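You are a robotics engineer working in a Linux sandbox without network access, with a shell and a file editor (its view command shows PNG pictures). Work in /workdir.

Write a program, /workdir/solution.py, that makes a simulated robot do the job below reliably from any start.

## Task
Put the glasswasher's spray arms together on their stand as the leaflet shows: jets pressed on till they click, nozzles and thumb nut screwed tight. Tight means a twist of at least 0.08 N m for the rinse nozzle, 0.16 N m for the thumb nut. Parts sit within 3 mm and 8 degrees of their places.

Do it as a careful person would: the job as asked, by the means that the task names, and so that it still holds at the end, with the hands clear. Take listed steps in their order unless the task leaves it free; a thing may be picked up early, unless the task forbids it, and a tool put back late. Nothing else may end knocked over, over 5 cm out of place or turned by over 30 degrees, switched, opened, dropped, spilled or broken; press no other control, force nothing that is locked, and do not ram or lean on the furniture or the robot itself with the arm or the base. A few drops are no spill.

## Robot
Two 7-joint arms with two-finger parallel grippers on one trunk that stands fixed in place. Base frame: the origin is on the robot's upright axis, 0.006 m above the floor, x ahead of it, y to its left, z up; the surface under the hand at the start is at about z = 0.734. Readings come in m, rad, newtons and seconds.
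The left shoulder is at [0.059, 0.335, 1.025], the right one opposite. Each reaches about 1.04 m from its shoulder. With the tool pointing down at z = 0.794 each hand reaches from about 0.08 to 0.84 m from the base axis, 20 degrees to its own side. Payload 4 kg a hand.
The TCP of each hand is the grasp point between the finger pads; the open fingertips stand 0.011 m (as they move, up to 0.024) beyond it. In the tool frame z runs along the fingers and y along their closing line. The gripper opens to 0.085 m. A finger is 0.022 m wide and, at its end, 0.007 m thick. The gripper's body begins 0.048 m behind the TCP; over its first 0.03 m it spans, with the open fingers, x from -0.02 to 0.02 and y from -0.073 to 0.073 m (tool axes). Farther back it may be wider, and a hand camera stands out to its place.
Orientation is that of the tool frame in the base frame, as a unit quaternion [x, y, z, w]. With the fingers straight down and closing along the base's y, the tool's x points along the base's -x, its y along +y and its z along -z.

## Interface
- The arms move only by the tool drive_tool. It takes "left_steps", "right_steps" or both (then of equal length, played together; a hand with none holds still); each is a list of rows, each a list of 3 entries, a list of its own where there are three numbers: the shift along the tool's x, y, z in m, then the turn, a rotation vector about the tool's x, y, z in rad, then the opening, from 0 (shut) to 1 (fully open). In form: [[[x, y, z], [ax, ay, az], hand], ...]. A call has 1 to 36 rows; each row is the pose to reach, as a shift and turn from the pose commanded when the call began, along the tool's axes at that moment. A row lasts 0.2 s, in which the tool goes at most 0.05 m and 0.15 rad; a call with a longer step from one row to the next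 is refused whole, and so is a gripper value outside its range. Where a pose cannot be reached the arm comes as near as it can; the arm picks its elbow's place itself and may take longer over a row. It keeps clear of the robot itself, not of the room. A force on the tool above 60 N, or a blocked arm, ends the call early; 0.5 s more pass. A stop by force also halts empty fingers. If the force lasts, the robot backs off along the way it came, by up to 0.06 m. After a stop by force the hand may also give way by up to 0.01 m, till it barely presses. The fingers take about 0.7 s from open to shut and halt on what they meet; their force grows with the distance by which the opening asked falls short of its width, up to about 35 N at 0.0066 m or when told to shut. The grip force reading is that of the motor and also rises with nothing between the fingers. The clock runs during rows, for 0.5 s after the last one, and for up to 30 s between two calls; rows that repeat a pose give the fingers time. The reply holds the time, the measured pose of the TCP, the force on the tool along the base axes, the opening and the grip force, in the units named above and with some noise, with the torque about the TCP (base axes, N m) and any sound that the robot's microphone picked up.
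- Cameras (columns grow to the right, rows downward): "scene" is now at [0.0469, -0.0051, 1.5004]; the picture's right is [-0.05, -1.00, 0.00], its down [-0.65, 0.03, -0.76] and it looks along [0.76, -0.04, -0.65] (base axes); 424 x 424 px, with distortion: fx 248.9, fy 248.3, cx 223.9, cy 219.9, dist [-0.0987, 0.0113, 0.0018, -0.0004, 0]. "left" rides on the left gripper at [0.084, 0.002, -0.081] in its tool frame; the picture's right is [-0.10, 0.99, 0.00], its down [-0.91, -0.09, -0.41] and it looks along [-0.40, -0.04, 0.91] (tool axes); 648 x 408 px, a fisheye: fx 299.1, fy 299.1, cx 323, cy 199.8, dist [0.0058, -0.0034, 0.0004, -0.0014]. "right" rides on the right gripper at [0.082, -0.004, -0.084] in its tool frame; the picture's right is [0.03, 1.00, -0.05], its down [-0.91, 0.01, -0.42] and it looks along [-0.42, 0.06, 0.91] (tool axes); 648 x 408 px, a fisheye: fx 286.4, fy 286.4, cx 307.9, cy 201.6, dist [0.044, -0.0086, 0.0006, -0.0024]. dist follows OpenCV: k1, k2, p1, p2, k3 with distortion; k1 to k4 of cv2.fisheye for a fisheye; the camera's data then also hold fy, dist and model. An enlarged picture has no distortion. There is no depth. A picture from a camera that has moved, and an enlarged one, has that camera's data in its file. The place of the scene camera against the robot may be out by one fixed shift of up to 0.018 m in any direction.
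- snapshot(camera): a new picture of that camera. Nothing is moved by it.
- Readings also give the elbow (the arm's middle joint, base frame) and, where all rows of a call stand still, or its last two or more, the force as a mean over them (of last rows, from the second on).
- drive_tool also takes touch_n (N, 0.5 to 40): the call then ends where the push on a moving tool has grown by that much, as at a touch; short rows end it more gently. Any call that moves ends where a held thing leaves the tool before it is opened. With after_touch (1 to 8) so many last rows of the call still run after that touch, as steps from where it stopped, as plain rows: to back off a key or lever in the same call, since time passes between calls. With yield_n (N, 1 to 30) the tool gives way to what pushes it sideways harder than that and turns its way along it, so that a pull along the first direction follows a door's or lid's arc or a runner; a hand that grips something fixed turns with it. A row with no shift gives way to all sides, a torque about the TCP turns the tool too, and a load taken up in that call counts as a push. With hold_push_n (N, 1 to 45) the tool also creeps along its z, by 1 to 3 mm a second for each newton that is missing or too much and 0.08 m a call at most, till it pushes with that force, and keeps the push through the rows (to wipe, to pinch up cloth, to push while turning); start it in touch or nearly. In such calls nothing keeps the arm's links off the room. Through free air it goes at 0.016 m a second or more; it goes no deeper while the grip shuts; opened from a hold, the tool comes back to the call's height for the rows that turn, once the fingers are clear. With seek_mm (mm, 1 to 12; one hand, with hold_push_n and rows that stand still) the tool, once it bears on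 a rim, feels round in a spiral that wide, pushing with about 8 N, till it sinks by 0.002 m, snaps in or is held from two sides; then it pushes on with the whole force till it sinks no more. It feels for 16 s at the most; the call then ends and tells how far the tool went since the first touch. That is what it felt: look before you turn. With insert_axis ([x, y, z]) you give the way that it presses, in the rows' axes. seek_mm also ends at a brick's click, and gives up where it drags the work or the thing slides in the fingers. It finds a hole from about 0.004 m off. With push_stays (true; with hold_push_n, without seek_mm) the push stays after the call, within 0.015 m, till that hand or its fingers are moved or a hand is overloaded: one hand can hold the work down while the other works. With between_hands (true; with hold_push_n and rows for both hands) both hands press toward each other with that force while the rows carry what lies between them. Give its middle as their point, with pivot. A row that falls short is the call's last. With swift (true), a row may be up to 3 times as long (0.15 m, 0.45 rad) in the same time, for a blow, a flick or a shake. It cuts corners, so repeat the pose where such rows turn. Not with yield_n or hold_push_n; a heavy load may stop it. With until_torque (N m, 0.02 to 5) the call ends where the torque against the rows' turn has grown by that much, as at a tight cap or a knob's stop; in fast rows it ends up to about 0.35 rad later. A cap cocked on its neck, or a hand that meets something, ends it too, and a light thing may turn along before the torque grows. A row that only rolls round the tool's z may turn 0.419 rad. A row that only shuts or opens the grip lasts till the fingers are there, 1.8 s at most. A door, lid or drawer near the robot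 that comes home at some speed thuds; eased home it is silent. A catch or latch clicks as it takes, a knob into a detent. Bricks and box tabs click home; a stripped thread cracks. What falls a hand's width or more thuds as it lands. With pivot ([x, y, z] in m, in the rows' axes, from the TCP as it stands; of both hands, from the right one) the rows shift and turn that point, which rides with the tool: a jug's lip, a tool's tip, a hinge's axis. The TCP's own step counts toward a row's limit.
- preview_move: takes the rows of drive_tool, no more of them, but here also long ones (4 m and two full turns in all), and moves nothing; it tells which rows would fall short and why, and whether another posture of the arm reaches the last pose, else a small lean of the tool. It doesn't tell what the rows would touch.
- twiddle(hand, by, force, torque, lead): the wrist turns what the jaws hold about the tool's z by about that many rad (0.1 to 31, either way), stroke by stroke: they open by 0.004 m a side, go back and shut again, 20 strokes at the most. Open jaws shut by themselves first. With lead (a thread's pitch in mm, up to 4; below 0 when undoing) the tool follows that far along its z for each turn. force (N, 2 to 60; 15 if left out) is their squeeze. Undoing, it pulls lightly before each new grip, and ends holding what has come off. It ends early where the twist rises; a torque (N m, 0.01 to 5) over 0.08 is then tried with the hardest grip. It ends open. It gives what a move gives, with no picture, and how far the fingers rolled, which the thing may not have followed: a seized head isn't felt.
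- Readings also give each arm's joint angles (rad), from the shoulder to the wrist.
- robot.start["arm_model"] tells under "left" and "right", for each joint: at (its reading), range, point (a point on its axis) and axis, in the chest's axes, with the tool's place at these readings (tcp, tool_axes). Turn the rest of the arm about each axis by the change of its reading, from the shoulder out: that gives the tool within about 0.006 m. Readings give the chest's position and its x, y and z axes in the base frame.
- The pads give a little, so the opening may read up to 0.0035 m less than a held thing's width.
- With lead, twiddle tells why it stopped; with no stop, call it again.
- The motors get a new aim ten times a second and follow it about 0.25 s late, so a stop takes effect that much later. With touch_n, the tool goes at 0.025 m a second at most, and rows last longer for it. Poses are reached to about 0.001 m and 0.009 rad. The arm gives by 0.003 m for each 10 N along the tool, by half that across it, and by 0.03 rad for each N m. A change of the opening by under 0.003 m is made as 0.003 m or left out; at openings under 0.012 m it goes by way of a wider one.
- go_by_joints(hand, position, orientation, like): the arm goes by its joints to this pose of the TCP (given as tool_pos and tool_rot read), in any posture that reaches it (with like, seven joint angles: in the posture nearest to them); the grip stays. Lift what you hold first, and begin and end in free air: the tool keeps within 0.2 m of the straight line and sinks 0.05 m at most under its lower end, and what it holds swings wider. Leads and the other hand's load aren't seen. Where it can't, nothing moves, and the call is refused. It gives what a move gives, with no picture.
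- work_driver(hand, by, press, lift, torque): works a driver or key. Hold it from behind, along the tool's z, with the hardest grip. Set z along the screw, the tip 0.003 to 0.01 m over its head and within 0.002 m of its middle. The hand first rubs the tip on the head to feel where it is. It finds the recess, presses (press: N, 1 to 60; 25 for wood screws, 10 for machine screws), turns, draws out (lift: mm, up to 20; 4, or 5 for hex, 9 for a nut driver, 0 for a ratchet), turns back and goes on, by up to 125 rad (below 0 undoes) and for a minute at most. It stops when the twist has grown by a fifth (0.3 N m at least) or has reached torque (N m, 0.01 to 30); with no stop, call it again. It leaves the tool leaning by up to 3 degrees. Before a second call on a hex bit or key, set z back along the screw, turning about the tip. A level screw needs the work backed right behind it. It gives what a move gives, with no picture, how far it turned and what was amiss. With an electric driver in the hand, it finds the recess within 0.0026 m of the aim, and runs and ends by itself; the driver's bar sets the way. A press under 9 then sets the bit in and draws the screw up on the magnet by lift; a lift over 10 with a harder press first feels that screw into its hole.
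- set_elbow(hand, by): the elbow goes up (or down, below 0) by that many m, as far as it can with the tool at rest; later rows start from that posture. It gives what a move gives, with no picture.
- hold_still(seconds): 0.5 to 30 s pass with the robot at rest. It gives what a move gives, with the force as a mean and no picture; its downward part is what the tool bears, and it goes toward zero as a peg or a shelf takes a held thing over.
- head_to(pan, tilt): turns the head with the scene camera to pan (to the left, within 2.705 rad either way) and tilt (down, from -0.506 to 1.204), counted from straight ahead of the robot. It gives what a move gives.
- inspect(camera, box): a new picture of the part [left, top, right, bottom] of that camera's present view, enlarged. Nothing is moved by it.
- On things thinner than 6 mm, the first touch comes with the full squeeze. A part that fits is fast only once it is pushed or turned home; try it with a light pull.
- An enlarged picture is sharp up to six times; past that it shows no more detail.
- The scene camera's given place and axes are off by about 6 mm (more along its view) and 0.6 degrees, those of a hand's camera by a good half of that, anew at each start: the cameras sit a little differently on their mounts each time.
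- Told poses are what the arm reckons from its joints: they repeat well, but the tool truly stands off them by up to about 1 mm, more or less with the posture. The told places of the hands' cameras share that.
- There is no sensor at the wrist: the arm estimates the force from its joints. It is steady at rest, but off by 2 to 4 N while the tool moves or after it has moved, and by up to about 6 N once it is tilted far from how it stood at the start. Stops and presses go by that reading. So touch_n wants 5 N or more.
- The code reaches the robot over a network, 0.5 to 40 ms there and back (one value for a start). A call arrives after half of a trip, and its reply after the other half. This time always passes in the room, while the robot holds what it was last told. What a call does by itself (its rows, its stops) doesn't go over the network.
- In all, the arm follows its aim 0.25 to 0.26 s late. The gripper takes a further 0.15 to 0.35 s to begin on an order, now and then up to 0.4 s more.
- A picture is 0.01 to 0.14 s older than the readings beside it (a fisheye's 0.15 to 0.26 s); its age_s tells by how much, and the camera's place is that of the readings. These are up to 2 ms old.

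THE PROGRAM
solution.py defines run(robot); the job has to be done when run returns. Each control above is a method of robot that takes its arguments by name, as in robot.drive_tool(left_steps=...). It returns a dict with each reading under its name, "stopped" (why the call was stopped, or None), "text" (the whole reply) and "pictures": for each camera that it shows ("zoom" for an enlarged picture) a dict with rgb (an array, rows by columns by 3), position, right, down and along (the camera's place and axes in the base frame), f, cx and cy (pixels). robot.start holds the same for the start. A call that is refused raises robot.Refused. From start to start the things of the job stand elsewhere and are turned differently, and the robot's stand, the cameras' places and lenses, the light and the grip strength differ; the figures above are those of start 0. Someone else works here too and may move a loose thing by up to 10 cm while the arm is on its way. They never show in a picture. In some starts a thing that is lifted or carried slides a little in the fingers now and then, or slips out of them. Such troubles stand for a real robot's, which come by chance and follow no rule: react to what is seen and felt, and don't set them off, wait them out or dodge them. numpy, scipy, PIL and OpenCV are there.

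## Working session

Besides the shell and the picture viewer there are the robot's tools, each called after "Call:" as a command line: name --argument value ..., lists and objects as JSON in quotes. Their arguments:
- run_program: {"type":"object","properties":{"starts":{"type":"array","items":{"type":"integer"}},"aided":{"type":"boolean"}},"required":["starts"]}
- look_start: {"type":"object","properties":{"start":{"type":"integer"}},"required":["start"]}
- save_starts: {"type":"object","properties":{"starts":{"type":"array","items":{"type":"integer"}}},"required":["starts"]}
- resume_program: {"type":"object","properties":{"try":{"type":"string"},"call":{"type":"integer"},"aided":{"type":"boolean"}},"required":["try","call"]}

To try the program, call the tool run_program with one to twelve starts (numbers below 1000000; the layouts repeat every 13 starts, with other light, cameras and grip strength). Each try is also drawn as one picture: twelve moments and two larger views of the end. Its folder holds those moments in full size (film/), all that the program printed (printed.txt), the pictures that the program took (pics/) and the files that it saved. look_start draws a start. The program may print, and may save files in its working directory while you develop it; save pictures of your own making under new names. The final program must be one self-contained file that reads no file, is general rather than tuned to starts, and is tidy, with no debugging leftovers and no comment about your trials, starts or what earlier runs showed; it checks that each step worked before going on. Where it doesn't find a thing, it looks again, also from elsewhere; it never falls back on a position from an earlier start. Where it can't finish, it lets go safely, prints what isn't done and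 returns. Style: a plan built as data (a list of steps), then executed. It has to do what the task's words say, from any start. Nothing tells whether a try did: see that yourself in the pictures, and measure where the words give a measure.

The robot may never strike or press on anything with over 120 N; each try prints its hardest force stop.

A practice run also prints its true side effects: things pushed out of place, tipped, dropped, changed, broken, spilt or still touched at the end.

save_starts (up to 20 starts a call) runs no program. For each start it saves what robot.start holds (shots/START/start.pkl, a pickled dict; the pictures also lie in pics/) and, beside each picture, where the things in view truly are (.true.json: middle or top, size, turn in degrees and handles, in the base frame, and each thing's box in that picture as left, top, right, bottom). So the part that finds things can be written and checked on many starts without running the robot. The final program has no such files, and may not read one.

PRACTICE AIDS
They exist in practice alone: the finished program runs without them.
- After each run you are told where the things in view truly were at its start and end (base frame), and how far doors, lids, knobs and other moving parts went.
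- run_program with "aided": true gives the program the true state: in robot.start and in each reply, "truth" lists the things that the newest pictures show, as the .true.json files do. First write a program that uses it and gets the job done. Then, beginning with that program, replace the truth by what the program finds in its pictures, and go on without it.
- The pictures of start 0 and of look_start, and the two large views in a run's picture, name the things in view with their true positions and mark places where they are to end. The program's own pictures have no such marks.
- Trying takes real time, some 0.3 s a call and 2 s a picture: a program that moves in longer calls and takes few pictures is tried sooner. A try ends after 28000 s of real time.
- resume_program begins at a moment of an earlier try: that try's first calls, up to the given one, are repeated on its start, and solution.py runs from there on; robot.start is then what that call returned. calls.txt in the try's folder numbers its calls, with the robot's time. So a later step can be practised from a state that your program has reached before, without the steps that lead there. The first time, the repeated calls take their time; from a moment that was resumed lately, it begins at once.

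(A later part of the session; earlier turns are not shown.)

View /workdir/tmp/a.png

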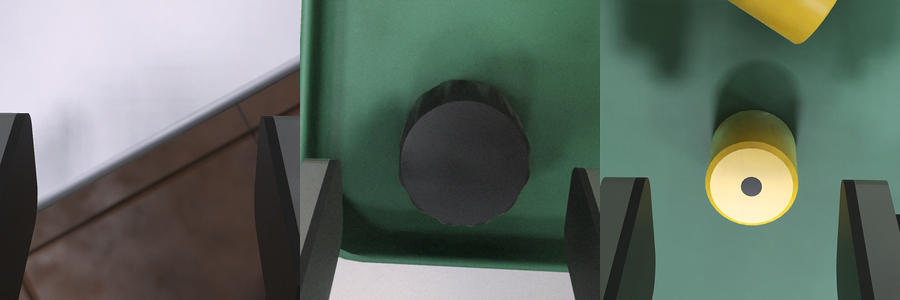

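```bash
cd /workdir && wc -l src/*.py && cat build.py
```

```text
  117 src/a_base.py
  165 src/b_shapes.py
  126 src/c_kit.py
  213 src/d_vision.py
  202 src/e_arm.py
  189 src/f_bench.py
  315 src/g_moves.py
  373 src/h_job.py
   49 src/i_plan.py
  108 src/z_dev.py
 1857 total
#!/usr/bin/env python3
"""build.py [final] [stop=N] [resume=RUN:STEP] [extra=file]"""
import glob,sys,pickle,base64,zlib
a=dict(x.split('=') if '=' in x else (x,1) for x in sys.argv[1:])
s=''.join(open(f).read() for f in sorted(glob.glob('/workdir/src/[a-y]_*.py')))
if 'final' not in a:
    res=None
    if 'resume' in a:
        run,step=a['resume'].split(':'); d=glob.glob(f'/workdir/runs/{run}*')[0]; D=pickle.load(open(d+'/rec.pkl','rb')); n,st=D['states'][int(step)]; tot=int(open(d+'/calls.txt').read().strip().split('\n')[-1].split()[0])
        res=(int(step),base64.b64encode(zlib.compress(pickle.dumps(st))).decode()); print('resume',d.split('/')[-1],'call',n+tot-(len(D['rec'])-1))
    s+=open('/workdir/src/z_dev.py').read()+f"_STOP={a.get('stop')}\n_RESUME={res!r}\n"
    if 'extra' in a: s+=open(a['extra']).read()
open('/workdir/solution.py','w').write(s); compile(s,'solution.py','exec'); print(len(s.split('\n')),'lines')
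```

```bash
cd /workdir && cat src/a_base.py src/b_shapes.py src/c_kit.py
```

```text
"""Puts a glasswasher's spray arms together on their stand."""
import copy
import itertools
import math
from collections import namedtuple

import cv2
import numpy as np
from scipy.optimize import least_squares
from scipy.spatial.transform import Rotation

MM = 0.001
X, Y, Z = np.eye(3)


class Trouble(Exception):
    """A step did not work out; it may be tried again after a new look."""


# ---------------------------------------------------------------- geometry

def unit(v):
    return v / np.linalg.norm(v, axis=-1, keepdims=True)


def norm(v):
    return np.linalg.norm(v, axis=-1)


def turn(vector):
    return cv2.Rodrigues(np.asarray(vector, float))[0]


def turn_vector(R):
    return Rotation.from_matrix(R).as_rotvec()


def heading(angle):
    return np.array([math.cos(angle), math.sin(angle), 0.0])


def bearing(v):
    return math.atan2(v[1], v[0])


def wrap(angle, period=2 * math.pi):
    return (angle + period / 2) % period - period / 2


class Pose:
    """A rigid placement: axes R (as columns) at the point p."""

    def __init__(self, p=(0, 0, 0), R=None):
        self.p = np.array(p, float)
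        self.R = np.eye(3) if R is None else np.array(R, float)

    def __matmul__(self, other):
        if isinstance(other, Pose):
            return Pose(self.R @ other.p + self.p, self.R @ other.R)
        return np.asarray(other) @ self.R.T + self.p

    def __add__(self, shift):
        return Pose(self.p + shift, self.R)

    @property
    def inverse(self):
        return Pose(-self.R.T @ self.p, self.R.T)

    @property
    def yaw(self):
        return bearing(self.R[:, 0])

    def toward(self, other, share):
        return Pose(self.p + share * (other.p - self.p), turn(share * turn_vector(other.R @ self.R.T)) @ self.R)

    def turned(self, vector, about=None):
        """The pose after a turn in base axes about a point (its own if none is given)."""
        about = self.p if about is None else about
        R = turn(vector)
        return Pose(about + R @ (self.p - about), R @ self.R)


def upright(p, yaw=0.0):
    return Pose(p, turn(yaw * Z))


def tool_axes(yaw, lean=0.0):
    """Tool pointing down, its camera side heading along yaw, the fingers leaning to that side."""
    c, s = math.cos(yaw), math.sin(yaw)
    return np.array([[c, s, 0], [s, -c, 0], [0, 0, -1.0]]) @ turn(lean * Y)


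def inside(outline, point):
    """How far a point lies within a level outline; negative outside it."""
    return cv2.pointPolygonTest(np.float32(outline[:, :2]), (float(point[0]), float(point[1])), True)


def convex(points):
    return points[cv2.convexHull(np.float32(points[:, :2]), returnPoints=False)[:, 0]]


def cheapest(options):
    """The option (cost, ...) of least finite cost, or None."""
    return min((option for option in options if math.isfinite(option[0])), key=lambda option: option[0], default=None)


def best_of(fits):
    """The fit (score, ...) with the highest score."""
    return max(fits, key=lambda entry: entry[0])


def grid(half, step):
    """Level offsets that cover a square."""
    ticks = np.arange(-round(half / step), round(half / step) + 1) * step
    return np.array([(x, y, 0.0) for x in ticks for y in ticks])


# ---------------------------------------------------------------- shapes

PLANES = 14


class Shape:
    """What a thing looks like and what room it takes, in its own frame.

    edges: point, tangent and the normals of the two faces that meet there
    posts: foot, head and radius of round walls, whose outline depends on the view
    hulls: convex solids as planes (normal, offset)
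    skin:  points on the surface with their normals
    """

    def __init__(self, edges=(), posts=(), hulls=(), skin=()):
        self.edges = np.reshape(edges, (-1, 4, 3))
        self.posts = list(posts)
        self.hulls = np.reshape(hulls, (-1, PLANES, 4))
        self.skin = np.reshape(skin, (-1, 2, 3))

    def __add__(self, other):
        return Shape(np.vstack([self.edges, other.edges]), self.posts + other.posts,
                     np.vstack([self.hulls, other.hulls]), np.vstack([self.skin, other.skin]))

    def at(self, pose, scale=1.0):
        edges, skin = self.edges @ pose.R.T, self.skin @ pose.R.T
        edges[:, 0] = edges[:, 0] * scale + pose.p
        skin[:, 0] = skin[:, 0] * scale + pose.p
        normals = self.hulls[..., :3] @ pose.R.T
        offsets = self.hulls[..., 3] * scale + normals @ pose.p
        posts = [(pose @ (a * scale), pose @ (b * scale), r * scale) for a, b, r in self.posts]
        return Shape(edges, posts, np.dstack([normals, offsets]), skin)

    def near(self, point, radius):
        """The shape with only those edges that lie near a point."""
        return Shape(self.edges[norm(self.edges[:, 0] - point) < radius],
                     [post for post in self.posts if norm(post[1] - point) < radius], self.hulls)

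    def crossings(self, points, ways, margin=0.0):
        """Where lines from the points along their ways enter and leave each hull."""
        normals, offsets = self.hulls[..., :3], self.hulls[..., 3:]
        rate = normals @ ways.T + 1e-12
        share = (offsets + margin - normals @ points.T) / rate
        return np.where(rate < 0, share, -np.inf).max(axis=1), np.where(rate > 0, share, np.inf).min(axis=1)

    def hides(self, points, eye):
        """Which points cannot be seen from the eye because a hull is in the way."""
        enter, leave = self.crossings(points, eye - points)
        return (enter.clip(min=0) < leave.clip(max=1)).any(axis=0)

    def rise(self, points, up, margin):
        """How far the shape has to go up to pass over the points."""
        enter, leave = self.crossings(points, -up[None], margin)
        return float(leave[enter < leave].max(initial=0.0))

    def distance(self, points):
        """A lower bound of the distance to the nearest of the points."""
        if not len(points):
            return math.inf
        return (self.hulls[..., :3] @ points.T - self.hulls[..., 3:]).max(axis=1).min()

    def outline(self, eye):
        """Points and tangents of the edges that show from the eye."""
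        sight = unit(eye - self.edges[:, 0])
        facing = np.einsum('nkj,nj->nk', self.edges[:, 2:], sight).max(axis=1) > 0.06
        lines = [self.edges[facing, :2]]
        for foot, head, radius in self.posts:
            axis = unit(head - foot)
            out = eye - foot - axis * ((eye - foot) @ axis)
            if norm(out) < 1.5 * radius:
                continue
            cosine = radius / norm(out)
            shown = norm(head - foot) * norm(out) / norm(eye - foot)
            count = int(np.clip(shown / (1.5 * MM), 1, 14))
            middles = foot + np.outer((np.arange(count) + 0.5) / count, head - foot)
            for side in (-1, 1):
                way = cosine * unit(out) + side * math.sqrt(1 - cosine ** 2) * np.cross(axis, unit(out))
                lines.append(np.stack([middles + radius * way, np.tile(axis, (count, 1))], axis=1))
        lines = np.vstack(lines)
        lines = lines[~self.hides(lines[:, 0], eye)]
        return lines[:, 0], lines[:, 1]

    def face(self, eye):
        """Points of the skin that show well from the eye."""
        points, normals = self.skin[:, 0], self.skin[:, 1]
        points = points[(unit(eye - points) * normals).sum(axis=1) > 0.6]
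        return points[~self.hides(points, eye)]


def rows(*columns):
    return np.stack(np.broadcast_arrays(*columns), axis=1)


def hull(corners, low, high, shrink=0.0):
    """Planes of an upright prism over a convex, counter-clockwise outline."""
    normals = unit(np.cross(np.roll(corners, -1, axis=0) - corners, Z))
    planes = np.c_[normals, (normals * corners).sum(axis=1)].tolist() + [[0, 0, -1, -low]]
    planes += [[0, 0, 1, high]] * (PLANES - len(planes))
    return np.array(planes, float) - [0, 0, 0, shrink]


def spokes(count):
    return np.array([heading(a) for a in np.arange(count) * 2 * math.pi / count])


def rim_edges(points, out, low, high, bevel):
    """The edges round an upright wall whose upper rim is bevelled."""
    along, slope = np.cross(Z, out), unit(out + Z)
    edges = [rows(points + low * Z, along, out, -Z)]
    if bevel:
        edges.append(rows(points + (high - bevel) * Z, along, out, slope))
        out_at_top = slope
    else:
        out_at_top = out
    edges.append(rows(points - bevel * out + high * Z, along, out_at_top, Z))
    return np.vstack(edges)


def ring(radius, height, facing=1):
    """A circle drawn on a level face. Lengths here and in post and bar are in mm."""
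    out = spokes(int(np.clip(4 * radius, 16, 40)))
    return Shape(rows(radius * out + height * Z, np.cross(Z, out), facing * Z, facing * Z))


def socket(radius):
    """The chamfered mouth of a hole in the underside."""
    return ring(radius, 0, -1) + ring(radius + 1.15, 0, -1)


def post(radius, low, high, bevel=0.0, bore=0.0, x=0.0):
    out = spokes(int(np.clip(4 * radius, 20, 44)))
    middle, few = x * X, spokes(12)
    face = (radius - bevel + bore) / 2 * few + middle
    skin = [rows(face + high * Z, Z), rows(face + low * Z, -Z)]
    for z in np.linspace(low + 1, high - 1, int((high - low) / 7) + 2):
        skin.append(rows(radius * few + middle + z * Z, few))
    shape = Shape(rim_edges(radius * out + middle, out, low, high, bevel),
                  [(middle + low * Z, middle + (high - bevel) * Z, radius)],
                  hull(radius * few + middle, low, high - bevel, 0.1), np.vstack(skin))
    return shape + ring(bore, high) + socket(bore) if bore else shape


def bar(outline, low, high, bevel=0.0, step=5.0):
    corners = np.array([(x, y, 0.0) for x, y in outline])
    points, out = [], []
    for a, b in zip(corners, np.roll(corners, -1, axis=0)):
        count = max(4, int(norm(b - a) / step))
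        points += [a + (b - a) * (i + 0.5) / count for i in range(count)]
        out += [unit(np.cross(b - a, Z))] * count
    points, out = np.array(points), np.array(out)
    skin = [rows(points - 4 * out + high * Z, Z), rows(points - 4 * out + low * Z, -Z),
            rows(points + (high - 2) * Z, out), rows(points + (low + 2) * Z, out)]
    return Shape(rim_edges(points, out, low, high, bevel), [], hull(corners, low, high - bevel, 0.1),
                 np.vstack(skin)[::2])


def rectangle(half_x, half_y):
    return [(half_x, -half_y), (half_x, half_y), (-half_x, half_y), (-half_x, -half_y)]


def block(xs, ys, zs):
    corners = np.array([(xs[1], ys[0], 0.0), (xs[1], ys[1], 0), (xs[0], ys[1], 0), (xs[0], ys[0], 0)])
    return Shape(hulls=hull(corners, *zs), skin=rows(list(itertools.product(xs, ys, zs)), Z))


# ---------------------------------------------------------------- the kit and the hand

BORE, SPINDLE_TIP = 7.3, 136
PEGS, PEG_FOOT, PEG_TIP = (120, 65, -65, -120), 18, 27
STUDS, STUD_FOOT, STUD_TIP = (95, -95), 14, 22
BAR_GRIPS = {'wash arm': ((44, 92), 27, 4), 'rinse arm': ((44, 62), 13, 3)}

Hold = namedtuple('Hold', 'pose width')


class Kind:
    """A sort of part: a round core and, for the arms and the stand, a body that gives it a direction."""

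    def __init__(self, name, colour, count, radius, height, core, body, size):
        self.name, self.colour, self.count, self.round = name, colour, count, body is None
        self.radius, self.height = radius * size, height * size
        self.core = core.at(Pose(), size)
        self.shape = self.core if self.round else (core + body).at(Pose(), size)

    def rest(self, tilt):
        """The part's pose on the floor over the origin, with its top tipped toward x."""
        pose = Pose(R=turn(tilt * Y)) @ Pose(-self.height / 2 * Z)
        return pose + -(pose @ self.shape.edges[:, 0])[:, 2].min() * Z


def pin(foot, tip, x=0.0):
    return post(3.8, foot, tip, 0.8, x=x)


def make_kit(size):
    """The kinds of part by name. Their proportions are in mm; size is the length of one such mm."""
    blade = [(132.4, -12), (139.8, -5.7), (139.8, 5.7), (132.4, 12), (0, 15)]
    wash = bar(blade + [(-x, -y) for x, y in blade], 1, 16.8)
    rinse = bar(rectangle(116.8, 6.2), 0.5, 12.6)
    spindle = post(21, 12, 20, 1) + post(7, 20, 124, 1.2) + post(4, 124, SPINDLE_TIP, 1)
    spout = ring(4.9, 16) + ring(3.1, 21) + ring(1, 21) + Shape(hulls=post(3.4, 16, 20.5).hulls)
    kinds = [
        ('stand', None, 1, 7, SPINDLE_TIP, spindle, bar(rectangle(75, 60), 0, 12, 0.8)),
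        ('wash arm', 'blue', 1, 25, 24, post(25, 0, 24, 0.6, BORE),
         sum((pin(PEG_FOOT, PEG_TIP, x) for x in PEGS), wash)),
        ('rinse arm', 'steel', 1, 18, 20, post(18, 0, 20, 0.6, BORE),
         sum((pin(STUD_FOOT, STUD_TIP, x) for x in STUDS), rinse)),
        ('bush', 'white', 2, 16, 14, post(16, 0, 14, 0.6, BORE), None),
        ('sleeve', 'black', 1, 12.5, 30, post(12.5, 0, 30, 0.6, BORE), None),
        ('nut', 'black', 1, 17, 20, post(16.9, 0, 20, 0.9) + socket(4.4), None),
        ('jet', 'yellow', 4, 9, 18, post(9, 0, 18, 1) + ring(2, 18) + socket(4.2), None),
        ('nozzle', 'brass', 2, 10.4, 21, post(10.3, 0, 16, 0.9) + spout + socket(4.4), None),
    ]
    return {kind[0]: Kind(*kind, size) for kind in kinds}


FULL_GAP, PAD_HALF, FINGER_LINK = 85 * MM, 11 * MM, 57.2 * MM


def fingertip(gap):
    """How far the fingertips stand beyond the TCP at an opening."""
    return 24.3 * MM - FINGER_LINK + math.sqrt(FINGER_LINK ** 2 - (gap / 2 - 5 * MM) ** 2)


def finger_shape(gap):
    half, tip = gap / 2 / MM, fingertip(gap) / MM
    shape = block((-20, 20), (-63 - half / 4, 63 + half / 4), (-95, -48))
    for side in (-1, 1):
        for width, inner, outer, zs in ((11, half, half + 7.5, (tip - 20, tip)),
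                                        (13.5, half, half + 16, (tip - 38, tip - 18)),
                                        (19.5, min(half, 14), half + 32, (-48, tip - 38))):
            shape += block((-width, width), sorted((side * inner, side * outer)), zs)
    return shape.at(Pose(), MM)


def wrist_shape(camera):
    x, y, z = camera / MM
    blocks = [((-30, 30), (-40, 40), (-105, -88)), ((-38, 38), (-38, 38), (-150, -105)),
              ((-55, -28), (-25, 25), (-124, -89)), ((38, x + 20), (y - 25, y + 25), (-125, z + 2)),
              ((-46, 82), (-46, 46), (-175, -147)), ((-46, 46), (-50, 50), (-350, -175))]
    return sum((block(*b) for b in blocks), Shape()).at(Pose(), MM)


def grip_pose(width, lean, lowest=3 * MM):
    """The tool round an upright axis through the origin, its lowest corner at the given height."""
    axes = tool_axes(0, lean)
    tip = np.array([8 * MM * math.sin(lean), 0, lowest + PAD_HALF * abs(math.sin(lean))])
    return Pose(tip - fingertip(width) * axes[:, 2], axes)


def push_pose(lean, lowest):
    """The shut tool with the lowest part of its fingertips over the origin."""
    return grip_pose(0, lean, lowest) + (6 * MM if lean else 0) * math.cos(2 * lean) * X


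class Thing:
    """A part or the stand. It lies loose, or rides on a parent: another thing or an arm."""

    def __init__(self, kind, pose):
        self.kind, self.local, self.parent, self.seat = kind, pose, None, None
        self.came_from, self.fast = pose, False

    @property
    def pose(self):
        return self.parent.pose @ self.local if self.parent else self.local

    @pose.setter
    def pose(self, pose):
        self.local = self.parent.pose.inverse @ pose if self.parent else pose

    @property
    def points(self):
        return self.pose @ self.kind.shape.skin[:, 0]

    @property
    def middle(self):
        return self.pose @ (self.kind.height / 2 * Z)

    @property
    def tilt(self):
        return math.acos(np.clip(self.pose.R[2, 2], -1, 1))

    def attach(self, parent, pose=None):
        pose = pose or self.pose
        self.parent = parent
        self.pose = pose

    def rides_on(self, other):
        return self is other or (isinstance(self.parent, Thing) and self.parent.rides_on(other))
```

```bash
cd /workdir && cat src/d_vision.py src/e_arm.py
```

```text
# ---------------------------------------------------------------- seeing

class Lens:
    """Maps points in a camera's axes (right, down, along) to pixels."""

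    def __init__(self, picture):
        self.model, self.dist = picture.get('model'), picture.get('dist')
        self.focus = np.array([picture['f'], picture.get('fy', picture['f'])])
        self.centre = np.array([picture['cx'], picture['cy']])
        self.size = np.array(picture['rgb'].shape[1::-1])

    def pixels(self, points):
        flat = points[..., :2] / np.maximum(points[..., 2:], 0.25 * norm(points[..., :2])[..., None] + 1e-9)
        k, r = self.dist, norm(flat)[..., None] + 1e-12
        if self.model == 'fisheye':
            t = np.arctan(r)
            flat = flat / r * t * (1 + t ** 2 * (k[0] + t ** 2 * (k[1] + t ** 2 * (k[2] + t ** 2 * k[3]))))
        elif k is not None:
            skew = np.array([k[3], k[2]])
            r2 = np.minimum(r, 1.6) ** 2
            flat = flat * (1 + r2 * (k[0] + r2 * (k[1] + r2 * k[4])) + 2 * (flat @ skew)[..., None]) + r2 * skew
        return flat * self.focus + self.centre


def camera_pose(picture):
    axes = np.column_stack([picture['right'], picture['down'], picture['along']])
    return Pose(picture['position'], Rotation.from_matrix(axes).as_matrix())


def sample(image, pixels):
    """Values of an image at an array (rows, columns, 2) of pixel places."""
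    return cv2.remap(image, pixels.astype(np.float32), None, cv2.INTER_LINEAR, borderMode=cv2.BORDER_CONSTANT)


def ramp(value, low, high):
    return np.clip((value - low) / (high - low), 0, 1)


class View:
    """A picture with the pose it was taken from; the blind is what hides things in it."""

    def __init__(self, picture, pose, blind=None):
        self.lens, self.pose, self.blind = Lens(picture), pose, blind or Shape()
        self.rgb = cv2.GaussianBlur(np.asarray(picture['rgb'], np.float32), (0, 0), 0.8)
        tone = 16 * np.sqrt(self.rgb + 8)
        self.dx = cv2.Sobel(tone, cv2.CV_32F, 1, 0, scale=0.125)
        self.dy = cv2.Sobel(tone, cv2.CV_32F, 0, 1, scale=0.125)
        self.grain = max(0.5, float(np.median(np.sqrt((self.dx ** 2 + self.dy ** 2).sum(axis=2)))))
        self.maps = {}

    def behind(self, shape):
        """The same picture with one more shape known to be in the way."""
        view = copy.copy(self)
        view.blind = self.blind + Shape(hulls=shape.hulls)
        return view

    def pixels(self, points):
        return self.lens.pixels((points - self.pose.p) @ self.pose.R)

    def pixels_per_metre(self, point):
        across = unit(np.cross(point - self.pose.p, self.pose.R[:, 1]))
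        return float(norm(self.pixels(point + MM * across) - self.pixels(point))) / MM

    def shows(self, points):
        local = (points - self.pose.p) @ self.pose.R
        pixels = self.lens.pixels(local)
        framed = ((pixels > 3) & (pixels < self.lens.size - 4)).all(axis=1) & (local[:, 2] > 0.53 * norm(local))
        return framed & ~self.blind.hides(points, self.pose.p)

    def trace(self, shape, pose):
        """The shape's edges in the picture: points, pixels, pixel normals, pixel motion per metre."""
        points, tangents = shape.outline(pose.inverse @ self.pose.p)
        points, tangents = pose @ points, tangents @ pose.R.T
        shown = self.shows(points)
        points, tangents = points[shown], tangents[shown]
        pixels, motion = self.motion(points)
        along = unit(np.einsum('nij,nj->ni', motion, tangents) + 1e-9)
        return points, pixels, along[:, ::-1] * [1, -1], motion

    def face(self, shape, pose):
        points = pose @ shape.face(pose.inverse @ self.pose.p)
        return points[self.shows(points)]

    def motion(self, points):
        pixels = self.pixels(points)
        return pixels, np.stack([self.pixels(points + 1e-5 * axis) - pixels for axis in (X, Y, Z)], axis=2) / 1e-5

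    def edge_field(self, blur):
        """Edge direction as a doubled-angle vector, of length one where the edge is clear."""
        blur = max(1, round(blur))
        if blur not in self.maps:
            xx, yy, xy = ((a * b).sum(axis=2) for a, b in ((self.dx, self.dx), (self.dy, self.dy), (self.dx, self.dy)))
            field = np.dstack([xx - yy, 2 * xy]) / (xx + yy + (3 * self.grain) ** 2)[..., None]
            self.maps[blur] = cv2.GaussianBlur(field, (0, 0), blur) * math.hypot(1, blur / 2)
        return self.maps[blur]

    def nearest_edges(self, pixels, normals, spread):
        """For each pixel, the offset along its normal of the likeliest edge, and how likely it is."""
        reach = int(2.5 * spread) + 4
        steps = np.arange(-reach, reach + 1.0)
        tangents = normals[:, ::-1] * [1, -1]
        line = pixels[:, None] + steps[:, None] * normals[:, None]
        dx, dy = (sum(sample(d, line + t * tangents[:, None]) for t in (-1.5, 0, 1.5)) / 3 for d in (self.dx, self.dy))
        across = norm(dx * normals[:, None, :1] + dy * normals[:, None, 1:])
        aligned = across ** 2 / ((dx ** 2 + dy ** 2).sum(axis=2) + 1e-9)
        before, here, after = across[:, 2:-4], across[:, 3:-3], across[:, 4:-2]
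        peak = (here >= before) & (here > after)
        offset = steps[3:-3] + peak * (before - after) / np.minimum(2 * (before - 2 * here + after), -1e-6)
        sharp = (here - np.minimum(across[:, :-6], across[:, 6:])).clip(min=0) ** 2
        clear = peak * sharp / (sharp + (2 * self.grain) ** 2) * aligned[:, 3:-3] ** 6
        likely = clear * np.exp(-0.5 * (offset / spread) ** 2)
        best = (np.arange(len(pixels)), (likely * here ** 0.15).argmax(axis=1))
        return offset[best], likely[best]

    def colour(self, name):
        """How well each pixel goes with a colour, from 0 to 1."""
        if name not in self.maps:
            r, g, b = np.moveaxis(np.log(self.rgb + 6), 2, 0)
            grey = ramp(np.maximum(abs(r - g), abs(g - b)), 0.45, 0.28)
            light = g - np.median(g)
            self.maps[name] = {
                'green': lambda: ramp(g - r, 0.14, 0.26) * ramp(g - b, -0.24, -0.12),
                'blue': lambda: ramp(b - r, 0.1, 0.25) * ramp(b - g, 0.02, 0.14),
                'yellow': lambda: ramp(r - b, 0.3, 0.55) * ramp(r - g, 0.4, 0.25) * ramp(r - g, -0.3, -0.15),
                'brass': lambda: ramp(r - b, 0.15, 0.45) * ramp(r - g, -0.15, 0.0),
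                'white': lambda: grey * ramp(light, -0.6, -0.2),
                'steel': lambda: grey * ramp(light, -1.2, -0.7),
                'black': lambda: grey * ramp(g, math.log(130), math.log(90)),
            }[name]().astype(np.float32)
        return self.maps[name]


def match(views, shape, pose, colour=None):
    """The share of the shape's edges that the pictures bear out, less if its face has not the colour."""
    edges, paint = [], []
    for view in views:
        points, pixels, normals, _ = view.trace(shape, pose)
        if len(points):
            spread = max(0.9, 0.35 * MM * view.pixels_per_metre(points.mean(axis=0)))
            edges.extend(view.nearest_edges(pixels, normals, spread)[1])
        points = view.face(shape, pose) if colour else []
        if len(points):
            paint.extend(sample(view.colour(colour), view.pixels(points)[None])[0])
    return float(sum(edges) / max(len(edges), 24) * (0.2 + 0.8 * np.mean(paint) if paint else 1))


def fit(views, shape, pose, slack, spreads=(1.2, 0.6, 0.3)):
    """Pulls a pose on to the pictures' edges.

    slack: how far it is expected to be out along and about its own axes.
    spreads: how far off, in mm, edges are looked for in each round.
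    """
    slack = np.maximum(np.asarray(slack, float), 1e-7)
    start, change = pose, np.zeros(6)
    for spread in np.repeat(spreads, 3):
        weight, pull = np.diag(slack ** -2), -change / slack ** 2
        for view in views:
            points, pixels, normals, motion = view.trace(shape, pose)
            if len(points) < 8:
                continue
            density = view.pixels_per_metre(points.mean(axis=0))
            offset, likely = view.nearest_edges(pixels, normals, max(0.9, spread * MM * density))
            rate = np.einsum('ni,nij->nj', normals, motion)
            rate = np.c_[rate @ start.R, np.cross(points - pose.p, rate) @ start.R]
            trust = likely * min(1, 60 / len(points)) / max(0.5, 0.6 * spread * MM * density) ** 2
            weight += rate.T @ (rate * trust[:, None])
            pull += rate.T @ (offset * trust)
        change += np.linalg.solve(weight, pull)
        pose = start @ Pose(change[:3], turn(change[3:]))
    return pose


def sweep(view, shape, pose, shifts, step, colour=None):
    """Rough scores of a shape at many shifts of one pose."""
    points, pixels, normals, motion = view.trace(shape, pose)
    if len(points) < 8:
        return np.zeros(len(shifts))
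    some = np.unique(np.linspace(0, len(points) - 1, 90).astype(int))
    pixels, normals, motion = pixels[some], normals[some], motion[some]
    field = view.edge_field(0.5 * step * view.pixels_per_metre(points.mean(axis=0)))
    found = sample(field, pixels + (motion @ shifts.T).transpose(2, 0, 1))
    wanted = np.c_[normals[:, 0] ** 2 - normals[:, 1] ** 2, 2 * normals[:, 0] * normals[:, 1]]
    scores = found.reshape(len(shifts), -1) @ wanted.ravel() / max(len(some), 30)
    if colour:
        pixels, motion = view.motion(view.face(shape, pose))
        if len(pixels):
            scores *= 0.2 + 0.8 * sample(view.colour(colour), pixels + (motion @ shifts.T).transpose(2, 0, 1)).mean(axis=1)
    return scores


def search(views, shape, poses, shifts, step, slack, colour=None, keep=4, apart=0.0):
    """The best fits among all shifts of the poses, begun that far apart, as (score, pose), best first."""
    rough = []
    for pose in poses:
        scores = sum(sweep(view, shape, pose, shifts, step, colour) for view in views)
        for _ in range(3 if len(poses) > keep else keep):
            best = scores.argmax()
            rough.append((scores[best], pose + shifts[best]))
            scores[norm(shifts - shifts[best]) < max(apart, 2.5 * step)] = -1
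    probe = shape.edges[::max(1, len(shape.edges) // 7), 0]
    starts = []
    for _, pose in sorted(rough, key=lambda entry: -entry[0]):
        if all(norm(pose @ probe - other @ probe).max() > max(apart, 2.4 * step) for other in starts):
            starts.append(pose)
        if len(starts) == keep:
            break
    found = []
    for pose in starts:
        pose = fit(views, shape, pose, slack, (0.8 * step / MM, 0.6, 0.3))
        found.append((match(views, shape, pose, colour), pose))
    return sorted(found, key=lambda entry: -entry[0])


# ---------------------------------------------------------------- the arms

WRIST_TO_TCP, REACH, ELBOW_IN = 0.309, 0.722, 0.15


class Link:
    """Calls the robot and keeps its newest readings."""

    def __init__(self, robot):
        self.robot, self.readings, self.clicks = robot, robot.start, 0

    def call(self, control, **arguments):
        try:
            reply = getattr(self.robot, control)(**arguments)
        except self.robot.Refused as refusal:
            raise Trouble(f'{control} was refused: {refusal}') from refusal
        if 't' in reply:
            self.readings = reply
        self.clicks += any(sound in str(reply.get('heard')) for sound in ('snap', 'click'))
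        return reply


class Arm:
    """One arm with its gripper and its camera."""

    def __init__(self, link, side):
        self.link, self.side = link, side
        start = link.robot.start
        model, chest = start['arm_model'][side], Pose(start['chest position'], np.transpose(start['chest axes']))
        self.rest, self.limits = np.array(model['at']), np.array(model['range'])
        self.joint_points, self.joint_axes = chest @ model['point'], unit(np.array(model['axis'])) @ chest.R.T
        self.rest_pose = chest @ Pose(model['tcp'], np.transpose(model['tool_axes']))
        self.shoulder = np.r_[self.joint_points[0, :2], self.joint_points[1, 2]]
        picture = start['pictures'].get(side) or link.call('snapshot', camera=side)['pictures'][side]
        self.lens, self.mount = Lens(picture), self.pose.inverse @ camera_pose(picture)
        self.wrist = wrist_shape(self.mount.p)
        self.mount_error, self.calibrated, self.aim = Pose(), False, self.pose
        self.opening, self.held, self.held_width, self.parked = FULL_GAP, None, 0.0, False

    def reading(self, name):
        return np.array(self.link.readings[f'{self.side}_{name}'])

    @property
    def pose(self):
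        return Pose(self.reading('tool_pos'), Rotation.from_quat(self.reading('tool_rot')).as_matrix())

    @property
    def gap(self):
        return float(self.reading('finger_gap'))

    @property
    def elbow(self):
        """How far the elbow is swung inward."""
        return self.reading('joint angles')[2]

    @property
    def load(self):
        return np.array([self.reading('contact_force'), self.reading('ft_torque')])

    @property
    def empty(self):
        return not self.held or self.gap < 0.4 * self.held_width

    @property
    def camera(self):
        return self.mount @ self.mount_error

    def body(self, gap=None):
        """The hand with what it holds, in the tool's frame."""
        shape = finger_shape(self.gap if gap is None else gap) + self.wrist
        return shape + self.held.kind.shape.at(self.held.local) if self.held else shape

    def bearing(self, point):
        return bearing(point - self.shoulder)

    def twist(self, pose):
        """How far the camera is turned from the side of the hand that faces away from the shoulder."""
        return wrap(math.atan2(pose.R[0, 1], -pose.R[1, 1]) - self.bearing(pose.p))

    def stretch(self, pose):
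        return float(norm(pose @ (-WRIST_TO_TCP * Z) - self.shoulder))

    def within_reach(self, pose):
        """The pose, drawn level toward the shoulder if the arm is too short for it."""
        wrist = pose @ (-WRIST_TO_TCP * Z) - self.shoulder
        excess = norm(wrist[:2]) - math.sqrt((REACH + 4 * MM) ** 2 - wrist[2] ** 2)
        return pose + -max(excess, 0) * heading(bearing(wrist))

    def forward(self, angles):
        moved, points, axes = Pose(), [], []
        for point, axis, change in zip(self.joint_points, self.joint_axes, angles - self.rest):
            points.append(moved @ point)
            axes.append(moved.R @ axis)
            moved = moved.turned(axes[-1] * change, points[-1])
        return moved @ self.rest_pose, np.array(points), np.array(axes)

    def posture(self, pose):
        """Joint angles for a pose with the elbow up and a little inward, or None."""
        sense = self.joint_axes[0, 2]
        angles = np.array([sense * self.bearing(pose @ (-WRIST_TO_TCP * Z)), 0.7, ELBOW_IN, 1.0, 0, 1.2,
                           sense * self.twist(pose)])
        free = [0, 1, 3, 4, 5, 6]
        for _ in range(50):
            now, points, axes = self.forward(angles)
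            miss = np.r_[pose.p - now.p, turn_vector(pose.R @ now.R.T)]
            if abs(miss).max() < 3e-4:
                return angles
            rates = np.vstack([np.cross(axes, now.p - points).T, axes.T])[:, free]
            change = rates.T @ np.linalg.solve(rates @ rates.T + 1e-4 * np.eye(6), miss)
            angles[free] += change * min(1, 0.3 / abs(change).max())
            angles = np.clip(angles, self.limits[:, 0] + 0.08, self.limits[:, 1] - 0.08)
        return None

    def line(self, start, goal, step=25 * MM, angle=0.1):
        """Poses from start (left out) to goal; the hand turns the way that does not wind up the wrist."""
        spin = self.twist(goal) - self.twist(start) + wrap(self.bearing(goal.p) - self.bearing(start.p))
        if abs(wrap(spin)) < 0.5:
            spin = wrap(spin)
        tilt = turn_vector(turn(-spin * Z) @ goal.R @ start.R.T)
        count = math.ceil(max(1, norm(goal.p - start.p) / step, (abs(spin) + norm(tilt)) / angle))
        return [Pose(start.p + t * (goal.p - start.p), turn(t * spin * Z) @ turn(t * tilt) @ start.R)
                for t in np.arange(1, count + 1) / count]

    def drive(self, poses, **stops):
        """Goes through the poses, one a row; returns why it was stopped, or None."""
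        for first in range(0, len(poses), 36):
            batch = poses[first:first + 36]
            steps = [self.aim.inverse @ pose for pose in batch]
            steps = [[step.p.tolist(), turn_vector(step.R).tolist(), self.opening / FULL_GAP] for step in steps]
            stopped = self.link.call('drive_tool', **{f'{self.side}_steps': steps}, **stops)['stopped']
            self.aim = self.pose if stopped else batch[-1]
            if self.held and self.empty:
                raise Trouble(f'the {self.held.kind.name} is no longer between the fingers')
            if stopped:
                return stopped
        return None

    def follow(self, poses):
        """Goes through free air and comes to rest."""
        stopped = self.drive(poses + poses[-1:])
        if stopped:
            raise Trouble(f'the {self.side} arm was stopped: {stopped}')
        self.aim = self.aim.toward(self.pose, 0.3 if norm(self.pose.p - self.aim.p) < 2 * MM else 1)

    def follow_tucked(self, poses):
        """Goes in stages and raises the elbow between them, for it swings out as the hand turns."""
        while poses:
            turned = [abs(self.twist(pose) - self.twist(self.aim)) > 0.4 for pose in poses[:-1]] + [True]
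            count = turned.index(True) + 1
            self.follow(poses[:count])
            poses = poses[count:]
            if poses and not -0.1 < self.elbow < 0.9:
                self.link.call('set_elbow', hand=self.side, by=0.2)

    def glide(self, goal, step=25 * MM, angle=0.1):
        self.follow(self.line(self.aim, goal, step, angle))

    def lift(self, height, step=15 * MM):
        self.follow([self.within_reach(pose) for pose in self.line(self.aim, self.aim + height * Z, step)])

    def feel(self, goal, force=7, step=1.5 * MM):
        """Goes slowly toward a pose; tells whether a touch ended the move."""
        return bool(self.drive(self.line(self.aim, goal, step), touch_n=force))

    def jump(self, goal):
        """Goes to a pose by the joints, which also sets the elbow right; tells whether it did."""
        angles = self.posture(goal)
        if angles is None:
            return False
        try:
            self.link.call('go_by_joints', hand=self.side, position=goal.p.tolist(),
                           orientation=Rotation.from_matrix(goal.R).as_quat().tolist(), like=angles.tolist())
        except Trouble:
            return False
        self.aim = self.pose if self.link.readings['stopped'] else goal
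        return True

    def open(self, gap):
        gap = float(np.clip(gap, 0, FULL_GAP))
        if gap != self.opening or self.gap < gap - 3 * MM:
            self.opening = gap
            self.drive([self.aim] * 2)

    def shut_on(self, width):
        self.open(0)
        if not 0.94 * width - 3.5 * MM < self.gap < width + 2.5 * MM:
            raise Trouble(f'the fingers shut to {self.gap / MM:.0f} mm on something {width / MM:.0f} mm wide')

    def look(self, points=None):
        """An enlarged picture of the points, or the camera's whole view."""
        if points is None:
            picture = self.link.call('snapshot', camera=self.side)['pictures'][self.side]
        else:
            pixels = np.clip(self.lens.pixels((self.pose @ self.camera).inverse @ points), 0, self.lens.size)
            low, high = pixels.min(axis=0), pixels.max(axis=0)
            half = int(np.clip((high - low).max() / 2 + 14, 54, self.lens.size.min() / 2))
            u, v = np.clip((low + high) / 2, half, self.lens.size - half).astype(int).tolist()
            box = [u - half, v - half, u + half, v + half]
            picture = self.link.call('inspect', camera=self.side, box=box)['pictures']['zoom']
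        return View(picture, camera_pose(picture) @ self.mount_error, finger_shape(self.gap).at(self.pose))
```

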